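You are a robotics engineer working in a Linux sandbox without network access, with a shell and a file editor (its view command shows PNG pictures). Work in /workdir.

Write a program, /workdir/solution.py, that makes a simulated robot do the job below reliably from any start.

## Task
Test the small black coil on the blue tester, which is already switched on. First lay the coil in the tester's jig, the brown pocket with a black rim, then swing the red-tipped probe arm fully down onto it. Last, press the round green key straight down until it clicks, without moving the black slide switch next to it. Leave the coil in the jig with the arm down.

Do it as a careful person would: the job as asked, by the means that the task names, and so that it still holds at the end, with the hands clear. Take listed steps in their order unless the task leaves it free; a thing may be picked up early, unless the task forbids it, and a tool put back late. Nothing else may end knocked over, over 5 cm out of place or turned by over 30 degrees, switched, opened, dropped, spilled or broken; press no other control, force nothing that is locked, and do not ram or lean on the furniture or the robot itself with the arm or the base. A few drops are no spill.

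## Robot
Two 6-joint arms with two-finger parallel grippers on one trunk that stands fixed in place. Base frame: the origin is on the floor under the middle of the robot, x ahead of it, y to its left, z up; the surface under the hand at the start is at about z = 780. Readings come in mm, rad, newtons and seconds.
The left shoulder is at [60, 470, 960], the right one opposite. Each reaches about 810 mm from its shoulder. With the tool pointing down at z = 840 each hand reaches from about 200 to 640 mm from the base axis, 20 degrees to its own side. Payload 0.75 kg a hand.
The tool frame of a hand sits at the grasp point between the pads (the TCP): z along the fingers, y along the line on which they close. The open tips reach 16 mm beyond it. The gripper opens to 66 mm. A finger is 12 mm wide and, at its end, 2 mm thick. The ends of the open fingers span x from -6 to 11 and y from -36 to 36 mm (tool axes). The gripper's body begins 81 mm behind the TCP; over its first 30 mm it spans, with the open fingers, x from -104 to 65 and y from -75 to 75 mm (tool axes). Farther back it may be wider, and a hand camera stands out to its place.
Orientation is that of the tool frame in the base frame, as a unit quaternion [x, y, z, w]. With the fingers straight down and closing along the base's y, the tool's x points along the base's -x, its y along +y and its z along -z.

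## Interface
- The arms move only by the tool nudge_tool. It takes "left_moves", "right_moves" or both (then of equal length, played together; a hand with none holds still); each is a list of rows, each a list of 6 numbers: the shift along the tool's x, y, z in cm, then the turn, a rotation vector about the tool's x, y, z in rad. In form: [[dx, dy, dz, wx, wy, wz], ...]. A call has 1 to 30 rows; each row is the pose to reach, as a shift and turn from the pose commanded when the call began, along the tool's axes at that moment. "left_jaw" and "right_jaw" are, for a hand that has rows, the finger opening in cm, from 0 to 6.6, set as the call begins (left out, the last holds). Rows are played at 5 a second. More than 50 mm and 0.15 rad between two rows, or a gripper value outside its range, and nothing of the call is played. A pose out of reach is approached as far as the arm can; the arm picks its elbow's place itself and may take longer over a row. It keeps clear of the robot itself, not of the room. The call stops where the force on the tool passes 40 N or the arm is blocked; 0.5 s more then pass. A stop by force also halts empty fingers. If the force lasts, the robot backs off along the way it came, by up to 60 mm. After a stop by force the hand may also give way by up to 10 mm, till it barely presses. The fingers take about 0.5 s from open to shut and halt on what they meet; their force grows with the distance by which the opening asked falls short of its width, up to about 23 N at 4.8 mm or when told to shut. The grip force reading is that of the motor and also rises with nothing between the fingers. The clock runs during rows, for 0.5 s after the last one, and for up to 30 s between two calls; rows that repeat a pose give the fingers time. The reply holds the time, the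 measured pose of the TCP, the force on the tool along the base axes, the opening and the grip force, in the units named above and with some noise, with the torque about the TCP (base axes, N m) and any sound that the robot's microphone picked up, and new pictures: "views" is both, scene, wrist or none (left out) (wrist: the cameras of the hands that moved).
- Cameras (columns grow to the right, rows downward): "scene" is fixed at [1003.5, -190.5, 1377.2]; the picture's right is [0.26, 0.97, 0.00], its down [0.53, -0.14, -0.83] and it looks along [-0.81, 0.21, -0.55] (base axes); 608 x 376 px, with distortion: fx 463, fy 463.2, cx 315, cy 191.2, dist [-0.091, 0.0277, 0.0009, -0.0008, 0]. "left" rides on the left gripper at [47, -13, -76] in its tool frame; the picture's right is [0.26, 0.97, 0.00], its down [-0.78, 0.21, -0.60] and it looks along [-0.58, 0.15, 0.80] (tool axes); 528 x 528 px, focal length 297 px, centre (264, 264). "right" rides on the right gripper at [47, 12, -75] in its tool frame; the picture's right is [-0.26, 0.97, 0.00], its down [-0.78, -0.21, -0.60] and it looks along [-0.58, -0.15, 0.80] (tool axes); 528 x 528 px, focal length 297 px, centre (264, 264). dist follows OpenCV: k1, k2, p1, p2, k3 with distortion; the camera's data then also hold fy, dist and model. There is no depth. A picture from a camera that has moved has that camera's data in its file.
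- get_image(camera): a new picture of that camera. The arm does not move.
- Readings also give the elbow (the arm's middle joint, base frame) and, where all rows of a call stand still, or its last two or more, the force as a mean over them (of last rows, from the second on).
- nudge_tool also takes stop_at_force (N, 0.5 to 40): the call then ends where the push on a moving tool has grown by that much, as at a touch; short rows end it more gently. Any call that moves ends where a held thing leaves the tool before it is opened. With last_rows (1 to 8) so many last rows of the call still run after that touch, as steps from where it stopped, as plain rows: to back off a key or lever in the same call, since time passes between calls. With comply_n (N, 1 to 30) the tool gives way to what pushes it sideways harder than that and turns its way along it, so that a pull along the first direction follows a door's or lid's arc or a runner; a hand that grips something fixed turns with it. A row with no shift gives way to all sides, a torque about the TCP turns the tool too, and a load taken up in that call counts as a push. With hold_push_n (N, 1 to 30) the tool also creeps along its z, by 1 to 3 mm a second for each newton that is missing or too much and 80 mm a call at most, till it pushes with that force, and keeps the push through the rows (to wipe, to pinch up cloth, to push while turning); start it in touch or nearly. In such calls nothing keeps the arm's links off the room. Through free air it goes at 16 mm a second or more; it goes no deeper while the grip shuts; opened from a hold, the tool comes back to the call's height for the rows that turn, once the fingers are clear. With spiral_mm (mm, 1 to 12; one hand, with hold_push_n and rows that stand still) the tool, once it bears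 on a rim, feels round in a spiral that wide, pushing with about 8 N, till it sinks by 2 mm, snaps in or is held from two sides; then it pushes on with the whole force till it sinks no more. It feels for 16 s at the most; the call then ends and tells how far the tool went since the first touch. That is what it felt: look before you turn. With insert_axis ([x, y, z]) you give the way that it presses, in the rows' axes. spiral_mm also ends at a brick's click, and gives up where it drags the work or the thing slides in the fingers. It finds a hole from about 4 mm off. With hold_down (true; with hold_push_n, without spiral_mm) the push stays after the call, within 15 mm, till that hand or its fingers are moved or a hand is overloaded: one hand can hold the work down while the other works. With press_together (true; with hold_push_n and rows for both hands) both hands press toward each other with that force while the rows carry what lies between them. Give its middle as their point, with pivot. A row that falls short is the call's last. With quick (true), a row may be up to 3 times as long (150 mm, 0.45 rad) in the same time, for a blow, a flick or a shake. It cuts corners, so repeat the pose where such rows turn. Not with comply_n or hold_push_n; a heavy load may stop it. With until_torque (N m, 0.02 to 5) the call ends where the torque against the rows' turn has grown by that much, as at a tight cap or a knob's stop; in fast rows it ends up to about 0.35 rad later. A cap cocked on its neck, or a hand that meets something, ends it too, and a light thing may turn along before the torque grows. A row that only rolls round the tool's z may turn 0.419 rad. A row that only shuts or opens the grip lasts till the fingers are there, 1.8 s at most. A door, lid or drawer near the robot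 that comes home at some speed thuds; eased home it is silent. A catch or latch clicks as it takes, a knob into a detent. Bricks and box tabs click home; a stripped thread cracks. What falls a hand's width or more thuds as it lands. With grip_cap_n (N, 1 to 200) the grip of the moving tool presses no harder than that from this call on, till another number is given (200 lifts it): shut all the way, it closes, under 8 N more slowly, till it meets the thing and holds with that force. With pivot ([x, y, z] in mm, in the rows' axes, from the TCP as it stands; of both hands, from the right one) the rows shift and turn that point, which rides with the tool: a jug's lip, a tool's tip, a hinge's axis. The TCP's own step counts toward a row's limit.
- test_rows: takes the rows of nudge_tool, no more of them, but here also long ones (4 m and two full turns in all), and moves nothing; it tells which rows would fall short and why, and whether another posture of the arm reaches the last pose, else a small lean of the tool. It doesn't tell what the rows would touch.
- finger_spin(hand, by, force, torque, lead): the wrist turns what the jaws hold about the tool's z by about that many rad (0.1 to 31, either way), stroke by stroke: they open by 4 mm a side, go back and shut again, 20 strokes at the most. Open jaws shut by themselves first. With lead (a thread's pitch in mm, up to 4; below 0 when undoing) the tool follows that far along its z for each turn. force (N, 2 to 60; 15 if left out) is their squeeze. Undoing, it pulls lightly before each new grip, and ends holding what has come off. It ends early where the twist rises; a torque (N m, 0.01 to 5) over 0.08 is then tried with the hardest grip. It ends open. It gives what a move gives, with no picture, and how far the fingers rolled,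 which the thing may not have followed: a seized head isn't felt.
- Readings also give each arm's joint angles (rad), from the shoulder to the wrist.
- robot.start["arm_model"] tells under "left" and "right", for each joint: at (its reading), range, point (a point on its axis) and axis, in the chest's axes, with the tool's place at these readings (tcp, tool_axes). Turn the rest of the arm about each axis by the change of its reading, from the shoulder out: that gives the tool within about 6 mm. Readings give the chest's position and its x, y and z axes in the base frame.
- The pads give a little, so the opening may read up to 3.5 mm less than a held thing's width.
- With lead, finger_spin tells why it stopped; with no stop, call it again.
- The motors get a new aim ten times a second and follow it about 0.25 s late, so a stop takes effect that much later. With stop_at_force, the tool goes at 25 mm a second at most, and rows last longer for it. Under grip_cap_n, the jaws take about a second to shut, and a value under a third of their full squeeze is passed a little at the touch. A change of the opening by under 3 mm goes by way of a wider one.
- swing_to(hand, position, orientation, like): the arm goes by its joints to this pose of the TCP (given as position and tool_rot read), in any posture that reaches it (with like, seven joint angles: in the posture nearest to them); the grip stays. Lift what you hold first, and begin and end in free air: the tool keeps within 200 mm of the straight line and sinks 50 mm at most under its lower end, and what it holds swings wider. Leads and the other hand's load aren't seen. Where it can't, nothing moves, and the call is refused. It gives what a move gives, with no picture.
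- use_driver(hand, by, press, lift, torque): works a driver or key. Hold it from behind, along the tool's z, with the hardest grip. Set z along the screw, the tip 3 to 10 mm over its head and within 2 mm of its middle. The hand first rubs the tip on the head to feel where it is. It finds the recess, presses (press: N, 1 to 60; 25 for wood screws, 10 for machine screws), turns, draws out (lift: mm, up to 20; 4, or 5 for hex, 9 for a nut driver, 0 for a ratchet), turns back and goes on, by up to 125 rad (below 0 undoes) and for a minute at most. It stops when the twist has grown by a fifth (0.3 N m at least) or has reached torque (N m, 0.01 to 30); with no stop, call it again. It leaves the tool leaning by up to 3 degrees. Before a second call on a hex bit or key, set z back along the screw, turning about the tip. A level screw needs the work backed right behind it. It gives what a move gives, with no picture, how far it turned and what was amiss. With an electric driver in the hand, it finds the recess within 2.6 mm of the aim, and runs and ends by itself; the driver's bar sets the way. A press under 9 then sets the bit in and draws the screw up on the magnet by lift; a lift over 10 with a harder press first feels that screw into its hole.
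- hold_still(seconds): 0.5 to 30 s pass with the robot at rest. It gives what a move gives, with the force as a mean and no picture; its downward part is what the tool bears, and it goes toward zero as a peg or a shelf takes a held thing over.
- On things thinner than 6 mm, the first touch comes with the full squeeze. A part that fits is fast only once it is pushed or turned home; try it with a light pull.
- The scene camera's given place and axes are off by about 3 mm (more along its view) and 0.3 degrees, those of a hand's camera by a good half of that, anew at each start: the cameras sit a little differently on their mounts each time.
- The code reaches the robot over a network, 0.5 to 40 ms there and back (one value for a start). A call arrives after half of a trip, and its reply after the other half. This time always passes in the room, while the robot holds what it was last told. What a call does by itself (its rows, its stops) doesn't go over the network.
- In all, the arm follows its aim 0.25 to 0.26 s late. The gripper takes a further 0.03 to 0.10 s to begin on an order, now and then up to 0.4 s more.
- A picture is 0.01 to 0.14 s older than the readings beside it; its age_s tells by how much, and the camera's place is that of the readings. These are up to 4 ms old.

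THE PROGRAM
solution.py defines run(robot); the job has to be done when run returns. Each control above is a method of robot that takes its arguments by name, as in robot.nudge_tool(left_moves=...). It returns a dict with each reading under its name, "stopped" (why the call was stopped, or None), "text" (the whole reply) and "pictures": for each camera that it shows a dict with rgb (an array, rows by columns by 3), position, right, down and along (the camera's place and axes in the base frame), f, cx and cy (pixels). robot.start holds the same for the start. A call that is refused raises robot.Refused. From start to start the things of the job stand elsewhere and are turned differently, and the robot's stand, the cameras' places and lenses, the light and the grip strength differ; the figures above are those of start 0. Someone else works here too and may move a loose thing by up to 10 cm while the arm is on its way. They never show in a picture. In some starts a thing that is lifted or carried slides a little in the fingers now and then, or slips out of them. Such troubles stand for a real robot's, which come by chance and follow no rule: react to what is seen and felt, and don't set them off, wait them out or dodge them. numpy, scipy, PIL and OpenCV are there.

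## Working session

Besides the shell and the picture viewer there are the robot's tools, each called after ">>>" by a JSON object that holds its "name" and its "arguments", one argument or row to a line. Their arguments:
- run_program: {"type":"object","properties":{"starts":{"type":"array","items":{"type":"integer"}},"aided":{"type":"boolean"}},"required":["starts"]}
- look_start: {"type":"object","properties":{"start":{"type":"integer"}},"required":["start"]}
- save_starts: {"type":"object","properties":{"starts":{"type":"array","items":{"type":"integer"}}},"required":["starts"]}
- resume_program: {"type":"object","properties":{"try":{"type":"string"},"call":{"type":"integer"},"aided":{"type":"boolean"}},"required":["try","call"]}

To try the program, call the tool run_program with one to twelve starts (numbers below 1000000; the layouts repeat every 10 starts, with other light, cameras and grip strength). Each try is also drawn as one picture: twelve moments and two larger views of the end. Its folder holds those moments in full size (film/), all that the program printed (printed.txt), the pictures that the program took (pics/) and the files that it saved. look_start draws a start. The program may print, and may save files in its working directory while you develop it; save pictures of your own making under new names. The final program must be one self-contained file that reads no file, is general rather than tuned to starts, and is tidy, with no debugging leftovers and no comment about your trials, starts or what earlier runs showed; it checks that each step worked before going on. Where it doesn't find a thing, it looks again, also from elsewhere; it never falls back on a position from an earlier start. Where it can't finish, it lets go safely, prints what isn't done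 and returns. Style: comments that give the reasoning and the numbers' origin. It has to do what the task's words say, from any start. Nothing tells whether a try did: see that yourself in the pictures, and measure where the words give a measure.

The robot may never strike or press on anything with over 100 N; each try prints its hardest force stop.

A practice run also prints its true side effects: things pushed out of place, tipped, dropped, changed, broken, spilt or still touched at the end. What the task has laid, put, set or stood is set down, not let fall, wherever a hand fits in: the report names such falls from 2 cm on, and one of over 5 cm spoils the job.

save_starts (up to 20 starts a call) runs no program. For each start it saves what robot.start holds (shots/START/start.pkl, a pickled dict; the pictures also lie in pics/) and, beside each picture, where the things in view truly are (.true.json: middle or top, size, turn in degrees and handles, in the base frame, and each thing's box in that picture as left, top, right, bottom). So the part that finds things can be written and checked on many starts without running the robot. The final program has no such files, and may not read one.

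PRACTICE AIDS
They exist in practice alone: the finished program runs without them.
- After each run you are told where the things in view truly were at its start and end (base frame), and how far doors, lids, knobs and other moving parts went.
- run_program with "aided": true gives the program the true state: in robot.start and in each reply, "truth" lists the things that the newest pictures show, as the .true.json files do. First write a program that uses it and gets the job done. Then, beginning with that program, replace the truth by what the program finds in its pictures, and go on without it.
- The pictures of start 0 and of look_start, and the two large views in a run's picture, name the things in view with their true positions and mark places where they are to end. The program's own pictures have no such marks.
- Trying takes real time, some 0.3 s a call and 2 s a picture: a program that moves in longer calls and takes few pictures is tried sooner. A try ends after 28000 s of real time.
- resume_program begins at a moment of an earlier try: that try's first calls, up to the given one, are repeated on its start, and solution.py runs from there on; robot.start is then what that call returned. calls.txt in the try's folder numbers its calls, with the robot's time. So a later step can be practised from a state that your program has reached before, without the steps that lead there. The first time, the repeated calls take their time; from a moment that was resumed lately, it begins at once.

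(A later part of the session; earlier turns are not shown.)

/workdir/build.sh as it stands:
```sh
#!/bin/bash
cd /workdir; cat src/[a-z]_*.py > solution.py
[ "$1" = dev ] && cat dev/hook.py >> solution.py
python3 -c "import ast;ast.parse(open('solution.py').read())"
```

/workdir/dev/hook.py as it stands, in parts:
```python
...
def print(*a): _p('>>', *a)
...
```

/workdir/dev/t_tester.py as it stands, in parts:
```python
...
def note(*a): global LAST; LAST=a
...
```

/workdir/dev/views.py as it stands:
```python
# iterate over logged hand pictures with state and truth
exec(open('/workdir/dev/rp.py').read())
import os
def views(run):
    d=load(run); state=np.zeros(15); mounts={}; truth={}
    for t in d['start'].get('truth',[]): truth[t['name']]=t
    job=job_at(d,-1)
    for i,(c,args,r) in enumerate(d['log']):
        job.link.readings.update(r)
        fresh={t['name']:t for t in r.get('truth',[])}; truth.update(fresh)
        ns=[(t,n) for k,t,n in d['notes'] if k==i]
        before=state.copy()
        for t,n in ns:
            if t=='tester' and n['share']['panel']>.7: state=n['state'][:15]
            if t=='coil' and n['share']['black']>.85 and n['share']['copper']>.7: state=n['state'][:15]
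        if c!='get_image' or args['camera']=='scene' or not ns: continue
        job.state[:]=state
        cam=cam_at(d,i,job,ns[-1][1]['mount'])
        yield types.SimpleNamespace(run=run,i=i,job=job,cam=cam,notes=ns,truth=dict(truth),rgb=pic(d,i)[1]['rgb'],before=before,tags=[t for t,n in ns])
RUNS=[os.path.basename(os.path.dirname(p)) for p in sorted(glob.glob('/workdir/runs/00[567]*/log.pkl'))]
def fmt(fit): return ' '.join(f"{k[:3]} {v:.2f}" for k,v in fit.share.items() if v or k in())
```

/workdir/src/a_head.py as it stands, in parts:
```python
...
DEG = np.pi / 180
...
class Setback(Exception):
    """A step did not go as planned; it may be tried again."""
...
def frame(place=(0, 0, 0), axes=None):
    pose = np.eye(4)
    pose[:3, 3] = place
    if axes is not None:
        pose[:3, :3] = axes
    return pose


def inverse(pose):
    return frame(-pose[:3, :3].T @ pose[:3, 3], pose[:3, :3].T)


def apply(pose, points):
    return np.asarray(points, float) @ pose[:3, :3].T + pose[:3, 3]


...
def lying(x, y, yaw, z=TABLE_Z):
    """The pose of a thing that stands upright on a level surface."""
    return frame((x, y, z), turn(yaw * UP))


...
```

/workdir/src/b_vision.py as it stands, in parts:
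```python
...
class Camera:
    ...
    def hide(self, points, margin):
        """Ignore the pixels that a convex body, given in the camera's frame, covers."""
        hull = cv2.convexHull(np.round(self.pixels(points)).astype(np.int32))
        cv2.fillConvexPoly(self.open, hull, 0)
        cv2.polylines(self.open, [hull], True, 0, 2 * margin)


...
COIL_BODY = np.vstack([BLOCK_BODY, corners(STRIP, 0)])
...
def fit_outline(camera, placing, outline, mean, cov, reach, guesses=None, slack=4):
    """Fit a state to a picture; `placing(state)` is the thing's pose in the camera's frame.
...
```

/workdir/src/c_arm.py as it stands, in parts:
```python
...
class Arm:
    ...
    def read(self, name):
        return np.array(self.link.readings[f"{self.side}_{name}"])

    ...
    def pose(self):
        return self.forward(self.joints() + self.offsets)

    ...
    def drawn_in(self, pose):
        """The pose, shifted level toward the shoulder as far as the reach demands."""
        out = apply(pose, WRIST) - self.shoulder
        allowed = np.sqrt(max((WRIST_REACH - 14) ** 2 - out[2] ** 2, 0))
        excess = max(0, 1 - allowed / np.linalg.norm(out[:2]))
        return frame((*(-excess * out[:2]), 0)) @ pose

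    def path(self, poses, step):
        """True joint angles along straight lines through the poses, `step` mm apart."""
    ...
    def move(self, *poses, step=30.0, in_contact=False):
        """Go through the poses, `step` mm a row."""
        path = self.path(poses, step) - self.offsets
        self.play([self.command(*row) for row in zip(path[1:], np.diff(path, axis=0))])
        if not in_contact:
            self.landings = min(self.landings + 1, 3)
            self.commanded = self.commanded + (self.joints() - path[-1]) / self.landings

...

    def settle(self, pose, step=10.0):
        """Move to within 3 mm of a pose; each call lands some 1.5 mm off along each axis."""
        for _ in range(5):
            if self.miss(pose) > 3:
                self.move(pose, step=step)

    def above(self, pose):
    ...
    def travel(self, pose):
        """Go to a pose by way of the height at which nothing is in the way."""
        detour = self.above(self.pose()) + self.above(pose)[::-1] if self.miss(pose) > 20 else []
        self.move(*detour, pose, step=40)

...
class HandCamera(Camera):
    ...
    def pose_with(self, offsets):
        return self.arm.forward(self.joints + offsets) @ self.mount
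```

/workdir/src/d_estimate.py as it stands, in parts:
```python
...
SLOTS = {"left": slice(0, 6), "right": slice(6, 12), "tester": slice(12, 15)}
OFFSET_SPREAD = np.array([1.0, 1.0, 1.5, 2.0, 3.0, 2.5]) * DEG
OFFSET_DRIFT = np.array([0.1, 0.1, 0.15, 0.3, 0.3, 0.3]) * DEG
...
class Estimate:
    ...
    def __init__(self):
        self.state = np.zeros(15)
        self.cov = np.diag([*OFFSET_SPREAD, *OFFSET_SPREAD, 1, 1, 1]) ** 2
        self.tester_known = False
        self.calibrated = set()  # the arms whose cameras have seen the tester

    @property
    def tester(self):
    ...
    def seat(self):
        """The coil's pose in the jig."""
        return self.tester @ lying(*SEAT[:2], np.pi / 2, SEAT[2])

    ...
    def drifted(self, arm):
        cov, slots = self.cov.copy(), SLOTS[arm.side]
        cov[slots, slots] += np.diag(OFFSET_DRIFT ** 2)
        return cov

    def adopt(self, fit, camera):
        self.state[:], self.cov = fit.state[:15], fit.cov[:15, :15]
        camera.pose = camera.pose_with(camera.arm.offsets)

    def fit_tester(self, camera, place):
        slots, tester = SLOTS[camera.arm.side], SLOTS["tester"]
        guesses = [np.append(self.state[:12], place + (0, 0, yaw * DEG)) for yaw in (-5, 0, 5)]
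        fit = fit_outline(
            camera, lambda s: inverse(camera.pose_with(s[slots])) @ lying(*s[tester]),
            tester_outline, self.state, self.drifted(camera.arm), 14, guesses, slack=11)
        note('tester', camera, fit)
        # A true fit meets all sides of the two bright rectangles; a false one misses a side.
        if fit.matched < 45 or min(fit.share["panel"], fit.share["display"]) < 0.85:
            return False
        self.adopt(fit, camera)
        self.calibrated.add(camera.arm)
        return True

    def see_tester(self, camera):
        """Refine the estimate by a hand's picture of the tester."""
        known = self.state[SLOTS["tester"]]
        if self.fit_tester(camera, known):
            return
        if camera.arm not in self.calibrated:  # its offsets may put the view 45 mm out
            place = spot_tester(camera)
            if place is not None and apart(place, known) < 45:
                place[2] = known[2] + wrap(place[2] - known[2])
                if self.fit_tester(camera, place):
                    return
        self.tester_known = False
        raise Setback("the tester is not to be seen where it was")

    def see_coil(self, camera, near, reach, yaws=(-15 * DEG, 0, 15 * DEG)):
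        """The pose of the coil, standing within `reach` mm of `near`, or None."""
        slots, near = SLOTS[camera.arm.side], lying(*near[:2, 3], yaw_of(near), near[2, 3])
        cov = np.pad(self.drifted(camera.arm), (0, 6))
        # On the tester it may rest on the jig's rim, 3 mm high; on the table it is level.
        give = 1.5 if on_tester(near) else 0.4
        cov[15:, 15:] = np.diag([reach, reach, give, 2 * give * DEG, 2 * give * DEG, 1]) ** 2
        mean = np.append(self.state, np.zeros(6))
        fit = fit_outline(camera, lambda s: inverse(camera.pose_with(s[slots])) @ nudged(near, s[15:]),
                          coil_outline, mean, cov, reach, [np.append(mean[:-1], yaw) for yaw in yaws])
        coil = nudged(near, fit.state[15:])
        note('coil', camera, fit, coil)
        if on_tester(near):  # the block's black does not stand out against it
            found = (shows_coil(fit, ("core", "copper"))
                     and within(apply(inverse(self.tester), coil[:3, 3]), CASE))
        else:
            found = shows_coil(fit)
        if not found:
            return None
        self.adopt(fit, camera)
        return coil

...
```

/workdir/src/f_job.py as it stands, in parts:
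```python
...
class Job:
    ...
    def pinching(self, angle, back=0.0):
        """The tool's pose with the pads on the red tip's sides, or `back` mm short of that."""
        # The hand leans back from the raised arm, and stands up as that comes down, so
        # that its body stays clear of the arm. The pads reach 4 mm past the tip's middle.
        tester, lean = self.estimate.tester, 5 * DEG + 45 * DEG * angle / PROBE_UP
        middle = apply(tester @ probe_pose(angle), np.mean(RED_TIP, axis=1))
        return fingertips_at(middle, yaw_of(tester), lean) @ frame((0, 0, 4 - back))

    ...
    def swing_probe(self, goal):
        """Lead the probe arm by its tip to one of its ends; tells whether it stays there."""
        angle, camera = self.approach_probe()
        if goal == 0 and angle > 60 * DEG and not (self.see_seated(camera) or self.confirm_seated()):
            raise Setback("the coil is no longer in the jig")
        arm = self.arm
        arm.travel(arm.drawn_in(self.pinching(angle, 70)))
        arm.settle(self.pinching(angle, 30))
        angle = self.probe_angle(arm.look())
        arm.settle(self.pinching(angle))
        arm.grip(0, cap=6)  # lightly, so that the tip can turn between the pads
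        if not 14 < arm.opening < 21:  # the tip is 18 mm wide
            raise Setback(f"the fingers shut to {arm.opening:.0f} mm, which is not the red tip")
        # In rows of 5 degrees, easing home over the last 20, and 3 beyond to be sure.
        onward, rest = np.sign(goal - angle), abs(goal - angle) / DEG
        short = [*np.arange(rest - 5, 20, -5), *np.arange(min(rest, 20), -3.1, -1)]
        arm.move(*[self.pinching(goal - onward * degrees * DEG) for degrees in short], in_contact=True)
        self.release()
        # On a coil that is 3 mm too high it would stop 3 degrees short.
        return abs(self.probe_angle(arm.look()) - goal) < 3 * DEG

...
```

```bash
cd /workdir && sed -i 's/^    if min(r\[2\]\[:2\])<.92.*$/    if min(r[2][:2])<.9: print(r)/' dev/t_tester2.py && for c in 4 6; do sed -i "s|met = np.clip(step / light, 0, [0-9]*) \* visible|met = np.clip(step / light, 0, $c) * visible|" src/b_vision.py; ./build.sh dev; echo clip $c; python3 dev/t_tester2.py; done
```

```text
clip 4
455 prior err [ 4.89  9.12 19.24] post [ 0.67  2.85 10.12]
('006_start0', 87, array([ 0.  ,  0.61,  0.65, 38.  , 10.12,  7.58]))
('007_start1', 70, array([ 0.75,  0.  ,  0.62, 60.  ,  9.25, 17.37]))
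('007_start4', 133, array([ 0.67,  0.35,  0.58, 53.  ,  8.96,  7.49]))
('007_start4', 133, array([ 0.47,  0.46,  0.62, 48.  ,  7.86, 16.55]))
('007_start5', 94, array([ 0.8 ,  0.93,  0.46, 53.  ,  5.38,  6.31]))
('007_start5', 122, array([ 0.69,  0.26,  0.64, 50.  ,  9.16,  7.37]))
('007_start9', 130, array([ 0.43,  0.16,  0.46, 41.  ,  8.84,  7.43]))
('007_start9', 130, array([ 0.75,  0.  ,  0.46, 50.  ,  9.21, 17.41]))
('009_start0', 97, array([ 0.46,  0.69,  0.68, 49.  ,  5.76,  5.81]))
('009_start0', 119, array([ 0.38,  0.32,  0.37, 35.  ,  5.42, 16.32]))
('010_start11', 30, array([ 0.8 ,  1.  ,  1.  , 80.  ,  0.05,  3.59]))
('010_start11', 30, array([ 0.84,  1.  ,  1.  , 81.  ,  0.01,  4.13]))
clip 6
455 prior err [ 4.89  9.12 19.24] post [ 0.67  2.85 10.12]
('006_start0', 87, array([ 0.  ,  0.61,  0.65, 38.  , 10.12,  7.58]))
('007_start1', 70, array([ 0.75,  0.  ,  0.62, 60.  ,  9.27, 17.37]))
('007_start4', 133, array([ 0.67,  0.35,  0.58, 53.  ,  8.96,  7.49]))
('007_start4', 133, array([ 0.44,  0.46,  0.62, 47.  ,  7.87, 16.55]))
('007_start5', 94, array([ 0.8 ,  0.93,  0.46, 53.  ,  5.38,  6.31]))
('007_start5', 122, array([ 0.69,  0.26,  0.64, 50.  ,  9.16,  7.37]))
('007_start9', 130, array([ 0.43,  0.16,  0.46, 41.  ,  8.84,  7.43]))
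('007_start9', 130, array([ 0.75,  0.  ,  0.46, 50.  ,  9.21, 17.41]))
('009_start0', 97, array([ 0.46,  0.69,  0.68, 49.  ,  5.76,  5.81]))
('009_start0', 119, array([ 0.38,  0.32,  0.37, 35.  ,  5.42, 16.32]))
('010_start11', 30, array([ 0.8 ,  1.  ,  1.  , 80.  ,  0.05,  3.59]))
('010_start11', 30, array([ 0.84,  1.  ,  1.  , 81.  ,  0.01,  4.13]))
```

```bash
cd /workdir && sed -i "s|met = np.clip(step / light, 0, [0-9]*) \* visible|met = np.clip(step / light, 0, 2) * visible|" src/b_vision.py; ./build.sh dev; for s in 18 26; do sed -i -E "s/mean,cov,14,g,[0-9]+\)/mean,cov,14,g,$s)/" dev/t_tester2.py; echo slack $s; python3 dev/t_tester2.py; done
```

```text
slack 18
455 prior err [ 4.89  9.12 19.24] post [ 0.69  2.78 19.95]
('006_start0', 87, array([ 0.71,  0.  ,  0.57, 42.  ,  9.3 ,  7.58]))
('007_start1', 70, array([ 0.77,  0.02,  0.2 , 47.  , 19.95, 17.37]))
('007_start4', 133, array([ 0.69,  0.23,  0.54, 50.  ,  8.83,  7.49]))
('007_start9', 130, array([ 0.77,  0.  ,  0.46, 50.  ,  9.1 , 17.41]))
('009_start0', 99, array([ 0.5 ,  0.96,  0.45, 47.  ,  1.89,  4.55]))
('009_start0', 119, array([ 0.62,  0.93,  0.35, 61.  ,  1.79,  6.77]))
('010_start11', 30, array([ 0.8 ,  1.  ,  1.  , 80.  ,  0.06,  3.59]))
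('010_start11', 30, array([ 0.84,  1.  ,  1.  , 81.  ,  0.02,  4.13]))
slack 26
455 prior err [ 4.89  9.12 19.24] post [0.7  2.78 9.36]
('007_start1', 70, array([ 0.75,  0.  ,  0.62, 60.  ,  9.36, 17.37]))
('007_start4', 133, array([ 0.67,  0.19,  0.58, 49.  ,  8.92,  7.49]))
('007_start9', 130, array([ 0.77,  0.  ,  0.43, 49.  ,  9.04, 17.41]))
('009_start0', 99, array([ 0.55,  0.96,  0.39, 46.  ,  1.84,  4.55]))
('009_start0', 119, array([ 0.95,  0.81,  0.33, 63.  ,  1.42,  4.5 ]))
('009_start0', 119, array([ 0.62,  0.93,  0.4 , 63.  ,  1.81,  6.77]))
('010_start11', 30, array([ 0.8 ,  1.  ,  1.  , 80.  ,  0.07,  3.59]))
('010_start11', 30, array([ 0.84,  1.  ,  1.  , 81.  ,  0.05,  4.13]))
```

```bash
cd /workdir && python3 - <<'E'
s=open('src/d_estimate.py').read()
a=s.index('    def fit_tester'); b=s.index('    def see_coil')
s=s[:a]+'''    def see_tester(self, camera):
        """Refine the estimate by a hand's picture of the tester."""
        slots, tester, cov = SLOTS[camera.arm.side], SLOTS["tester"], self.drifted(camera.arm)
        # If the estimate is too far off to start from, starts are drawn from around it.
        for count, widening in ((0, 0), (20, 1), (40, 1.5), (40, 3)):
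            scatter = self.dice.multivariate_normal(np.zeros(15), cov, count)
            fit = fit_outline(
                camera, lambda s: inverse(camera.pose_with(s[slots])) @ lying(*s[tester]),
                tester_outline, self.state, cov, 14,
                [self.state, *(self.state + widening * scatter)], slack=11)
            note('tester', camera, fit)
            # A true fit meets all sides of the two bright rectangles; a false one misses one.
            if fit.matched > 45 and min(fit.share["panel"], fit.share["display"]) > 0.85:
                self.adopt(fit, camera)
                self.calibrated.add(camera.arm)
                return
        self.tester_known = False
        raise Setback("the tester is not to be seen where it was")

'''+s[b:]
s=s.replace('''        self.calibrated = set()  # the arms whose cameras have seen the tester
''','''        self.calibrated = set()  # the arms whose cameras have seen the tester
        self.dice = np.random.default_rng(0)
''')
open('src/d_estimate.py','w').write(s)
E
./build.sh dev; cat > dev/t_tester3.py <<'E'
exec(open('/workdir/dev/views.py').read())
from multiprocessing import Pool
from collections import Counter
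runs=[os.path.basename(os.path.dirname(p)) for p in sorted(glob.glob('/workdir/runs/0*/log.pkl')) if not any(x in p for x in('/002','/003','/004','/008'))]
def work(run):
    out=[]; rng=np.random.default_rng(0); seen=set()
    for v in views(run):
        if 'tester' not in v.tags: continue
        arm=v.cam.arm; slots=SLOTS[arm.side]; base=v.job.state.copy(); E=v.job.estimate
        first=arm.side not in seen; seen.add(arm.side)
        if not first and np.linalg.norm(v.cam.pose[:3,3]-E.seat[:3,3])>200: continue
        for t,n in v.notes:
            if t=='held': v.cam.hide(apply(inverse(v.cam.mount)@n['obj'],COIL_BODY),4)
        for k in range(5):
            E.state[:]=base
            if first:
                E.state[slots]=rng.normal(size=6)*OFFSET_SPREAD*(k>0)*.7; E.state[12:]+=rng.normal(size=3)*[4,4,.5*DEG]*(k>0); E.cov=np.diag([*OFFSET_SPREAD,*OFFSET_SPREAD,6,6,DEG])**2
            else:
                E.state[slots]+=rng.normal(size=6)*OFFSET_DRIFT*2.5; E.cov=np.diag([*OFFSET_DRIFT,*OFFSET_DRIFT,1,1,.2*DEG])**2
            n0=len(_NOTES); t0=time.time()
            try: E.see_tester(v.cam); ok=True
            except Setback: ok=False
            out.append((first,len(_NOTES)-n0 if ok else 9,run,v.i+1,k,time.time()-t0))
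        E.state[:]=base
    return out
with Pool(2) as p: R=sum(p.map(work,runs),[])
print(sorted(Counter(r[:2] for r in R).items()), max(r[5] for r in R))
for r in R:
    if r[1]>3: print(r)
E
time python3 dev/t_tester3.py
```

```text
[((False, 1), 437), ((False, 2), 12), ((False, 3), 4), ((False, 9), 2), ((True, 1), 124), ((True, 2), 33), ((True, 3), 3)] 2.2039778232574463
(False, 9, '010_start11', 30, 1, 2.2039778232574463)
(False, 9, '010_start11', 30, 2, 2.0518951416015625)
real	1m4.842s
user	2m0.326s
sys	0m1.777s
```

```bash
cd /workdir && for s in 10 12 13; do echo == $s; grep -E ' to \[' runs/010_start$s/log.txt | sed -E 's/ F \[.*w / w/; s/t=[0-9.]+ //; s/ +/ /g' | awk '{printf "%s | ", $0} NR%3==0 {print ""}' | cut -c1-230; echo; done
```

```text
== 10
 [3] left to [ 300. 376. 1020.] miss [-0.8 -1.1 2.5] w66.1 |  [4] right to [ 390. -40. 1020.] miss [-0.4 -1.9 -0.2] w66.1 |  [6] right to [ 321. -13. 1020.] miss [ 0.8 0.9 -0.3] w66.1 | 
 [8] right to [ 466. -244. 1020.] miss [ 0.1 1.2 -1.8] w66.1 |  [11] right to [ 473. -239. 855.] miss [-0.8 0.9 1.1] w40.0 |  [13] right to [ 477. -237. 811.] miss [-1.1 2.5 -0.8] w40.0 | 
 [15] right to [ 478. -236. 786.] miss [-0.7 1.3 -0.9] w40.0 |  [18] right to [ 479. -235. 806.] miss [ 0.5 1.5 -2.4] w22.7 |  [20] right to [350. 1. 805.] miss [ 0.2 -2.3 -2.2] w22.7 | 
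 [22] right to [350. 2. 795.] miss [ 0.3 -1.2 -0.8] w22.7 |  [23] right to [350. 2. 777.] miss [ 1.5 -0.8 7.8] w22.7 |  [25] right to [351. -0. 828.] miss [ 0.3 -0.1 -5.4] w33.9 | 
 [26] right to [ 324. -45. 1020.] miss [2.7 0.2 1.9] w33.9 |  [28] right to [ 300. -376. 1020.] miss [-4. 1.4 2.8] w33.9 |  [29] left to [ 436. 110. 1020.] miss [-0.2 2.6 -8.7] w66.1 | 
 [31] left to [ 344. 68. 1020.] miss [ 1.7 0.6 -3.3] w66.1 |  [33] left to [ 314. 59. 1020.] miss [ 1. 0.3 -2.8] w66.1 |  [37] left to [352. -3. 858.] miss [-0.5 1.6 -2.1] w40.0 | 
 [39] left to [353. 0. 813.] miss [-0.4 -0.7 -1.4] w40.0 |  [41] left to [353. 0. 788.] miss [-0.9 0.7 -2.2] w40.0 |  [44] left to [353. 1. 808.] miss [-0.8 0. -2.4] w22.4 | 
 [46] left to [371. 113. 807.] miss [-0.8 -0.6 0.3] w22.4 |  [48] left to [461. 115. 852.] miss [-0.6 -0.8 0.1] w22.4 |  [50] left to [461. 116. 838.] miss [-0.8 -0.8 -0.7] w22.4 | 
 [52] left to [461. 116. 822.] miss [ 0.7 -1.1 3.6] w22.4 |  [55] left to [462. 114. 870.] miss [ 0. -1.1 -0.1] w34.4 |  [57] left to [ 463. 113. 1020.] miss [ 1.8 -0.6 -8.3] w34.4 | 
 [59] left to [492. 115. 979.] miss [0.7 0.9 1.9] w40.3 |  [61] left to [492. 114. 980.] miss [0.6 0.3 0.3] w40.3 |  [62] left to [522. 115. 954.] miss [-1.2 -0.7 3. ] w40.3 | 
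 [63] left to [522. 115. 954.] miss [-0.7 -0.7 0.7] w40.3 |  [65] left to [546. 115. 934.] miss [-0.4 0.2 1.4] w40.3 |  [68] left to [428. 114. 843.] miss [1.2 0.7 3. ] w17.9 | 
 [70] left to [430. 114. 890.] miss [-0.5 0.5 -1.3] w33.9 |  [72] left to [ 429. 114. 1020.] miss [ 0.9 -0.5 0.4] w33.9 |  [74] left to [456. 10. 876.] miss [2.9 2.3 0.3] w39.8 | 
 [76] left to [455. 11. 844.] miss [0.9 0.4 0. ] w39.8 |  [79] left to [455. 11. 832.] miss [ 0. 0.7 -0.5] w0.0 |  [80] left to [455. 11. 822.] miss [0.8 0.4 4.1] w0.0 | 
 [81] left to [455. 11. 846.] miss [-0.5 0.2 -4. ] w0.0 |  [82] left to [ 428. 51. 1020.] miss [-0.7 -0.9 -0.5] w0.0 |  [84] left to [ 300. 376. 1020.] miss [-2. 1.5 3.3] w0.0 | 

== 12
 [3] left to [ 300. 376. 1020.] miss [-0.2 -1.5 2. ] w66.1 |  [4] right to [ 361. -10. 1020.] miss [-0.1 -0.6 -0.1] w66.1 |  [6] right to [ 265. -10. 1020.] miss [ 0.9 -0.3 -3.6] w66.1 | 
 [8] right to [ 264. -223. 1020.] miss [-1.7 1.4 2.1] w66.1 |  [11] right to [ 274. -200. 855.] miss [-0.4 0. 0.9] w39.9 |  [13] right to [ 276. -195. 811.] miss [-0.4 -0.5 0.6] w39.9 | 
 [15] right to [ 277. -193. 786.] miss [0.2 0.6 0. ] w39.9 |  [18] right to [ 277. -192. 807.] miss [1.3 2.3 1.7] w22.8 |  [20] right to [270. -79. 806.] miss [ 0.6 -0.8 -0.6] w22.8 | 
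 [22] right to [270. -79. 795.] miss [ 0.3 -0.8 -1.1] w22.8 |  [23] right to [270. -79. 777.] miss [0.9 1.3 6.6] w22.8 |  [25] right to [271. -78. 826.] miss [-0.2 0.9 -0.6] w33.8 | 
 [26] right to [ 271. -77. 1020.] miss [ 0.3 -0.1 -1.1] w33.8 |  [28] right to [ 300. -376. 1020.] miss [-1.7 -0.1 2.8] w33.8 |  [29] left to [ 377. 117. 1020.] miss [-0.5 2.9 -4.7] w66.1 | 
 [31] left to [ 286. 79. 1020.] miss [ 0.8 0.5 -1.8] w66.1 |  [33] left to [ 245. -16. 1020.] miss [-1.1 0.1 -1.5] w66.1 |  [37] left to [273. -85. 858.] miss [-0.8 0.4 -2. ] w39.9 | 
 [39] left to [257. -95. 813.] miss [ 0. 1.4 -2.5] w39.9 |  [41] left to [ 252. -76. 1020.] miss [-0.4 0.4 -5.9] w39.9 |  [45] left to [ 379. 118. 1020.] miss [-1.1 -1. -2.2] w66.1 | 
 [47] left to [ 287. 75. 1020.] miss [1.4 0.1 2. ] w66.1 |  [49] left to [ 249. -21. 1020.] miss [0.1 1. 0.4] w66.1 |  [53] left to [274. -87. 858.] miss [-0.7 -0.6 0.6] w39.9 | 
 [55] left to [265. -90. 813.] miss [ 1.7 0.7 -0.5] w39.9 |  [57] left to [264. -90. 788.] miss [0.7 0.3 0.2] w39.9 |  [60] left to [263. -90. 809.] miss [ 0.7 1.8 -6.6] w22.4 | 
 [62] left to [316. 120. 809.] miss [-2.6 -1.9 1.1] w22.4 |  [64] left to [407. 118. 855.] miss [-0.8 -1.7 0.8] w22.4 |  [66] left to [406. 118. 841.] miss [-0.2 0.8 -0.3] w22.4 | 
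 [68] left to [406. 118. 825.] miss [ 0.3 -0.2 2.9] w22.4 |  [71] left to [407. 117. 871.] miss [-0.6 -0.4 -1.5] w34.6 |  [73] left to [ 406. 116. 1020.] miss [-0.7 -1.4 -1.5] w34.6 | 
 [75] left to [433. 116. 979.] miss [-1.2 0.6 1. ] w40.7 |  [77] left to [433. 116. 980.] miss [-1. 0.1 -0.5] w40.7 |  [78] left to [463. 115. 954.] miss [-0.9 -0.9 1.6] w40.7 | 
 [80] left to [486. 115. 934.] miss [ 0.2 -0.5 1.1] w40.7 |  [83] left to [369. 116. 843.] miss [ 1. -0.4 3.2] w17.9 |  [85] left to [371. 116. 891.] miss [-0.4 -0. -1.9] w33.8 | 
 [87] left to [ 369. 118. 1020.] miss [ 0.5 0.4 -6.8] w33.8 |  [89] left to [392. 17. 876.] miss [2.6 0.3 4.6] w39.9 |  [91] left to [395. 12. 844.] miss [1.3 0.1 2.1] w39.9 | 
 [94] left to [396. 12. 832.] miss [0.4 0.8 0.6] w0.0 |  [95] left to [396. 12. 822.] miss [0.1 1.1 2.5] w0.0 |  [96] left to [396. 12. 846.] miss [ 0.3 0.3 -5.6] w0.0 | 
 [97] left to [ 358. 64. 1020.] miss [-0.6 0.3 -1.1] w0.0 |  [99] left to [ 300. 376. 1020.] miss [-1.8 -0.4 3.1] w0.0 | 

== 13
 [3] left to [ 300. 376. 1020.] miss [-1. -0.8 2.2] w66.0 |  [4] right to [ 390. 4. 1020.] miss [-1.1 -0.7 -1.8] w66.0 |  [6] right to [ 296. -7. 1020.] miss [0.7 0.1 0.8] w66.0 | 
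 [8] right to [ 411. -145. 1020.] miss [ 0.6 0.5 -0.3] w66.0 |  [11] right to [ 414. -133. 855.] miss [0.5 0.6 0.6] w39.9 |  [13] right to [ 416. -131. 811.] miss [-1.3 -0.2 -1.9] w39.9 | 
 [15] right to [ 417. -130. 786.] miss [0.1 1.5 0.8] w39.9 |  [18] right to [ 419. -129. 809.] miss [-0.2 1.6 -1.6] w22.8 |  [20] right to [350. 1. 808.] miss [ 1.4 -0.6 0.3] w22.8 | 
 [22] right to [350. 0. 798.] miss [ 1.2 -0.3 0.3] w22.8 |  [23] right to [350. 0. 780.] miss [2.2 1.3 6.3] w22.8 |  [25] right to [352. 1. 829.] miss [ 0.5 -0.4 -3.6] w33.7 | 
 [26] right to [ 324. -45. 1020.] miss [ 0.8 -0.1 0.5] w33.7 |  [28] right to [ 300. -376. 1020.] miss [-1.6 0.4 2.3] w33.7 |  [29] left to [ 427. 155. 1020.] miss [ 0.2 1.7 -6.9] w66.0 | 
 [31] left to [ 332. 118. 1020.] miss [ 2.3 -0.5 -2. ] w66.0 |  [33] left to [ 314. 59. 1020.] miss [ 0.7 1.4 -3. ] w66.0 |  [37] left to [349. -4. 858.] miss [ 0.9 0.3 -3.5] w39.9 | 
 [39] left to [345. -2. 813.] miss [ 0.5 0.2 -1.2] w39.9 |  [41] left to [344. -1. 788.] miss [ 0.4 -0.4 -0.8] w39.9 |  [44] left to [345. -1. 810.] miss [-0.4 0.1 -4.2] w22.4 | 
 [46] left to [362. 164. 809.] miss [-0.3 -2.4 1.4] w22.4 |  [48] left to [453. 164. 855.] miss [-0.3 0.5 -0.9] w22.4 |  [50] left to [452. 166. 841.] miss [-1.2 0. -0.3] w22.4 | 
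 [52] left to [452. 166. 825.] miss [-0.8 -0.3 2.8] w22.4 |  [55] left to [451. 166. 871.] miss [ 0.1 0.1 -0.3] w34.3 |  [57] left to [ 451. 165. 1020.] miss [-0.2 -0.3 -0.8] w34.3 | 
 [59] left to [480. 165. 979.] miss [-0.6 0.4 0.2] w40.3 |  [61] left to [480. 165. 980.] miss [ 0.5 1.3 -0.2] w40.3 |  [62] left to [510. 165. 954.] miss [-0.3 -1.1 0.3] w40.3 | 
 [64] left to [533. 165. 935.] miss [-0.3 -0.2 0.6] w40.3 |  [67] left to [416. 165. 843.] miss [0.9 0. 1.4] w17.8 |  [69] left to [417. 165. 890.] miss [ 0.5 0.6 -0.1] w33.7 | 
 [71] left to [ 417. 166. 1020.] miss [ 0.5 0.4 -3.2] w33.7 |  [73] left to [443. 62. 876.] miss [ 1.3 -0.4 0.1] w39.9 |  [75] left to [442. 62. 844.] miss [-0.3 0.2 -0.2] w39.9 | 
 [78] left to [442. 62. 832.] miss [-0.2 0. -0.1] w0.0 |  [79] left to [442. 62. 822.] miss [-0.4 0.2 2.1] w0.0 |  [80] left to [442. 62. 846.] miss [ 0.5 0.5 -3.6] w0.0 | 
 [81] left to [ 406. 102. 1020.] miss [-0.8 0.2 0.3] w0.0 |  [83] left to [ 300. 376. 1020.] miss [-2. 0.4 3.4] w0.0 | 
```

```bash
cd /workdir && python3 - <<'E'
def sub(path, a, b):
    s=open(path).read(); assert s.count(a)==1,(path,a,s.count(a)); open(path,'w').write(s.replace(a,b))
sub('src/c_arm.py','''    def settle(self, pose, step=10.0):
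        """Move to within 3 mm of a pose; each call lands some 1.5 mm off along each axis."""
        for _ in range(5):
            if self.miss(pose) > 3:
                self.move(pose, step=step)
''','''    def settle(self, pose):
        """Move to within 3 mm of a pose; each call lands some 1.5 mm off along each axis."""
        for _ in range(5):
            miss = self.miss(pose)
            if miss > 3:
                # A small step would stick in the friction, so it is taken with a run-up.
                self.move(*([pose @ frame((0, 0, -10))] if miss < 8 else []), pose, step=8)
''')
sub('src/f_job.py','''        # In rows of 5 degrees, easing home over the last 20, and 3 beyond to be sure.
        onward, rest = np.sign(goal - angle), abs(goal - angle) / DEG
        short = [*np.arange(rest - 5, 20, -5), *np.arange(min(rest, 20), -3.1, -1)]
''','''        # In rows of 5 degrees, easing home over the last 20, and 3 beyond to be sure.
        onward, short = np.sign(goal - angle), [abs(goal - angle) / DEG]
        while short[-1] > -3:
            short.append(short[-1] - np.clip(short[-1] / 4 - 1, 0.5, 5))
''')
sub('src/f_job.py','''        arm.move(*[self.pinching(goal - onward * degrees * DEG) for degrees in short], in_contact=True)
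''','''        arm.move(*[self.pinching(goal - onward * degrees * DEG) for degrees in short[1:]],
                 in_contact=True)
''')
sub('src/f_job.py','''        arm.travel(arm.drawn_in(self.pinching(angle, 70)))
        arm.settle''','''        if arm.miss(self.pinching(angle, 70)) > 20:
            arm.travel(arm.drawn_in(self.pinching(angle, 70)))
        arm.settle''')
E
cat > dev/sum.py <<'E'
import sys,glob,re
for p in sorted(glob.glob(f'/workdir/runs/{sys.argv[1]}*/log.txt')):
    L=open(p).read().split('\n'); print('==',p.split('/')[-2])
    out=[]
    for l in L:
        if 'stops so far' in l and 'heard' not in l and 'stopped' not in l: continue
        if re.search(r'>>|!!|PLAN|OFF|Error',l): out.append(re.sub(r' +',' ',l.strip())[:150])
        m=re.search(r"tester (\d+) \{'panel': ([\d.]+), 'display': ([\d.]+)",l)
        if ' tester ' in l and '>>' not in l and (not m or min(float(m[2]),float(m[3]))<.92): out.append(re.sub(r' +',' ',l.strip())[:60])
    print('   '+' | '.join(out))
    H=[re.search(r'array\(\[([^\]]*)\]',l)[1].split(',') for l in L if ' held ' in l]
    print('   held',' '.join('(%.1f %.1f)'%(float(h[0]),float(h[2])) for h in H))
E
./build.sh dev
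```

```text
(no output)
```

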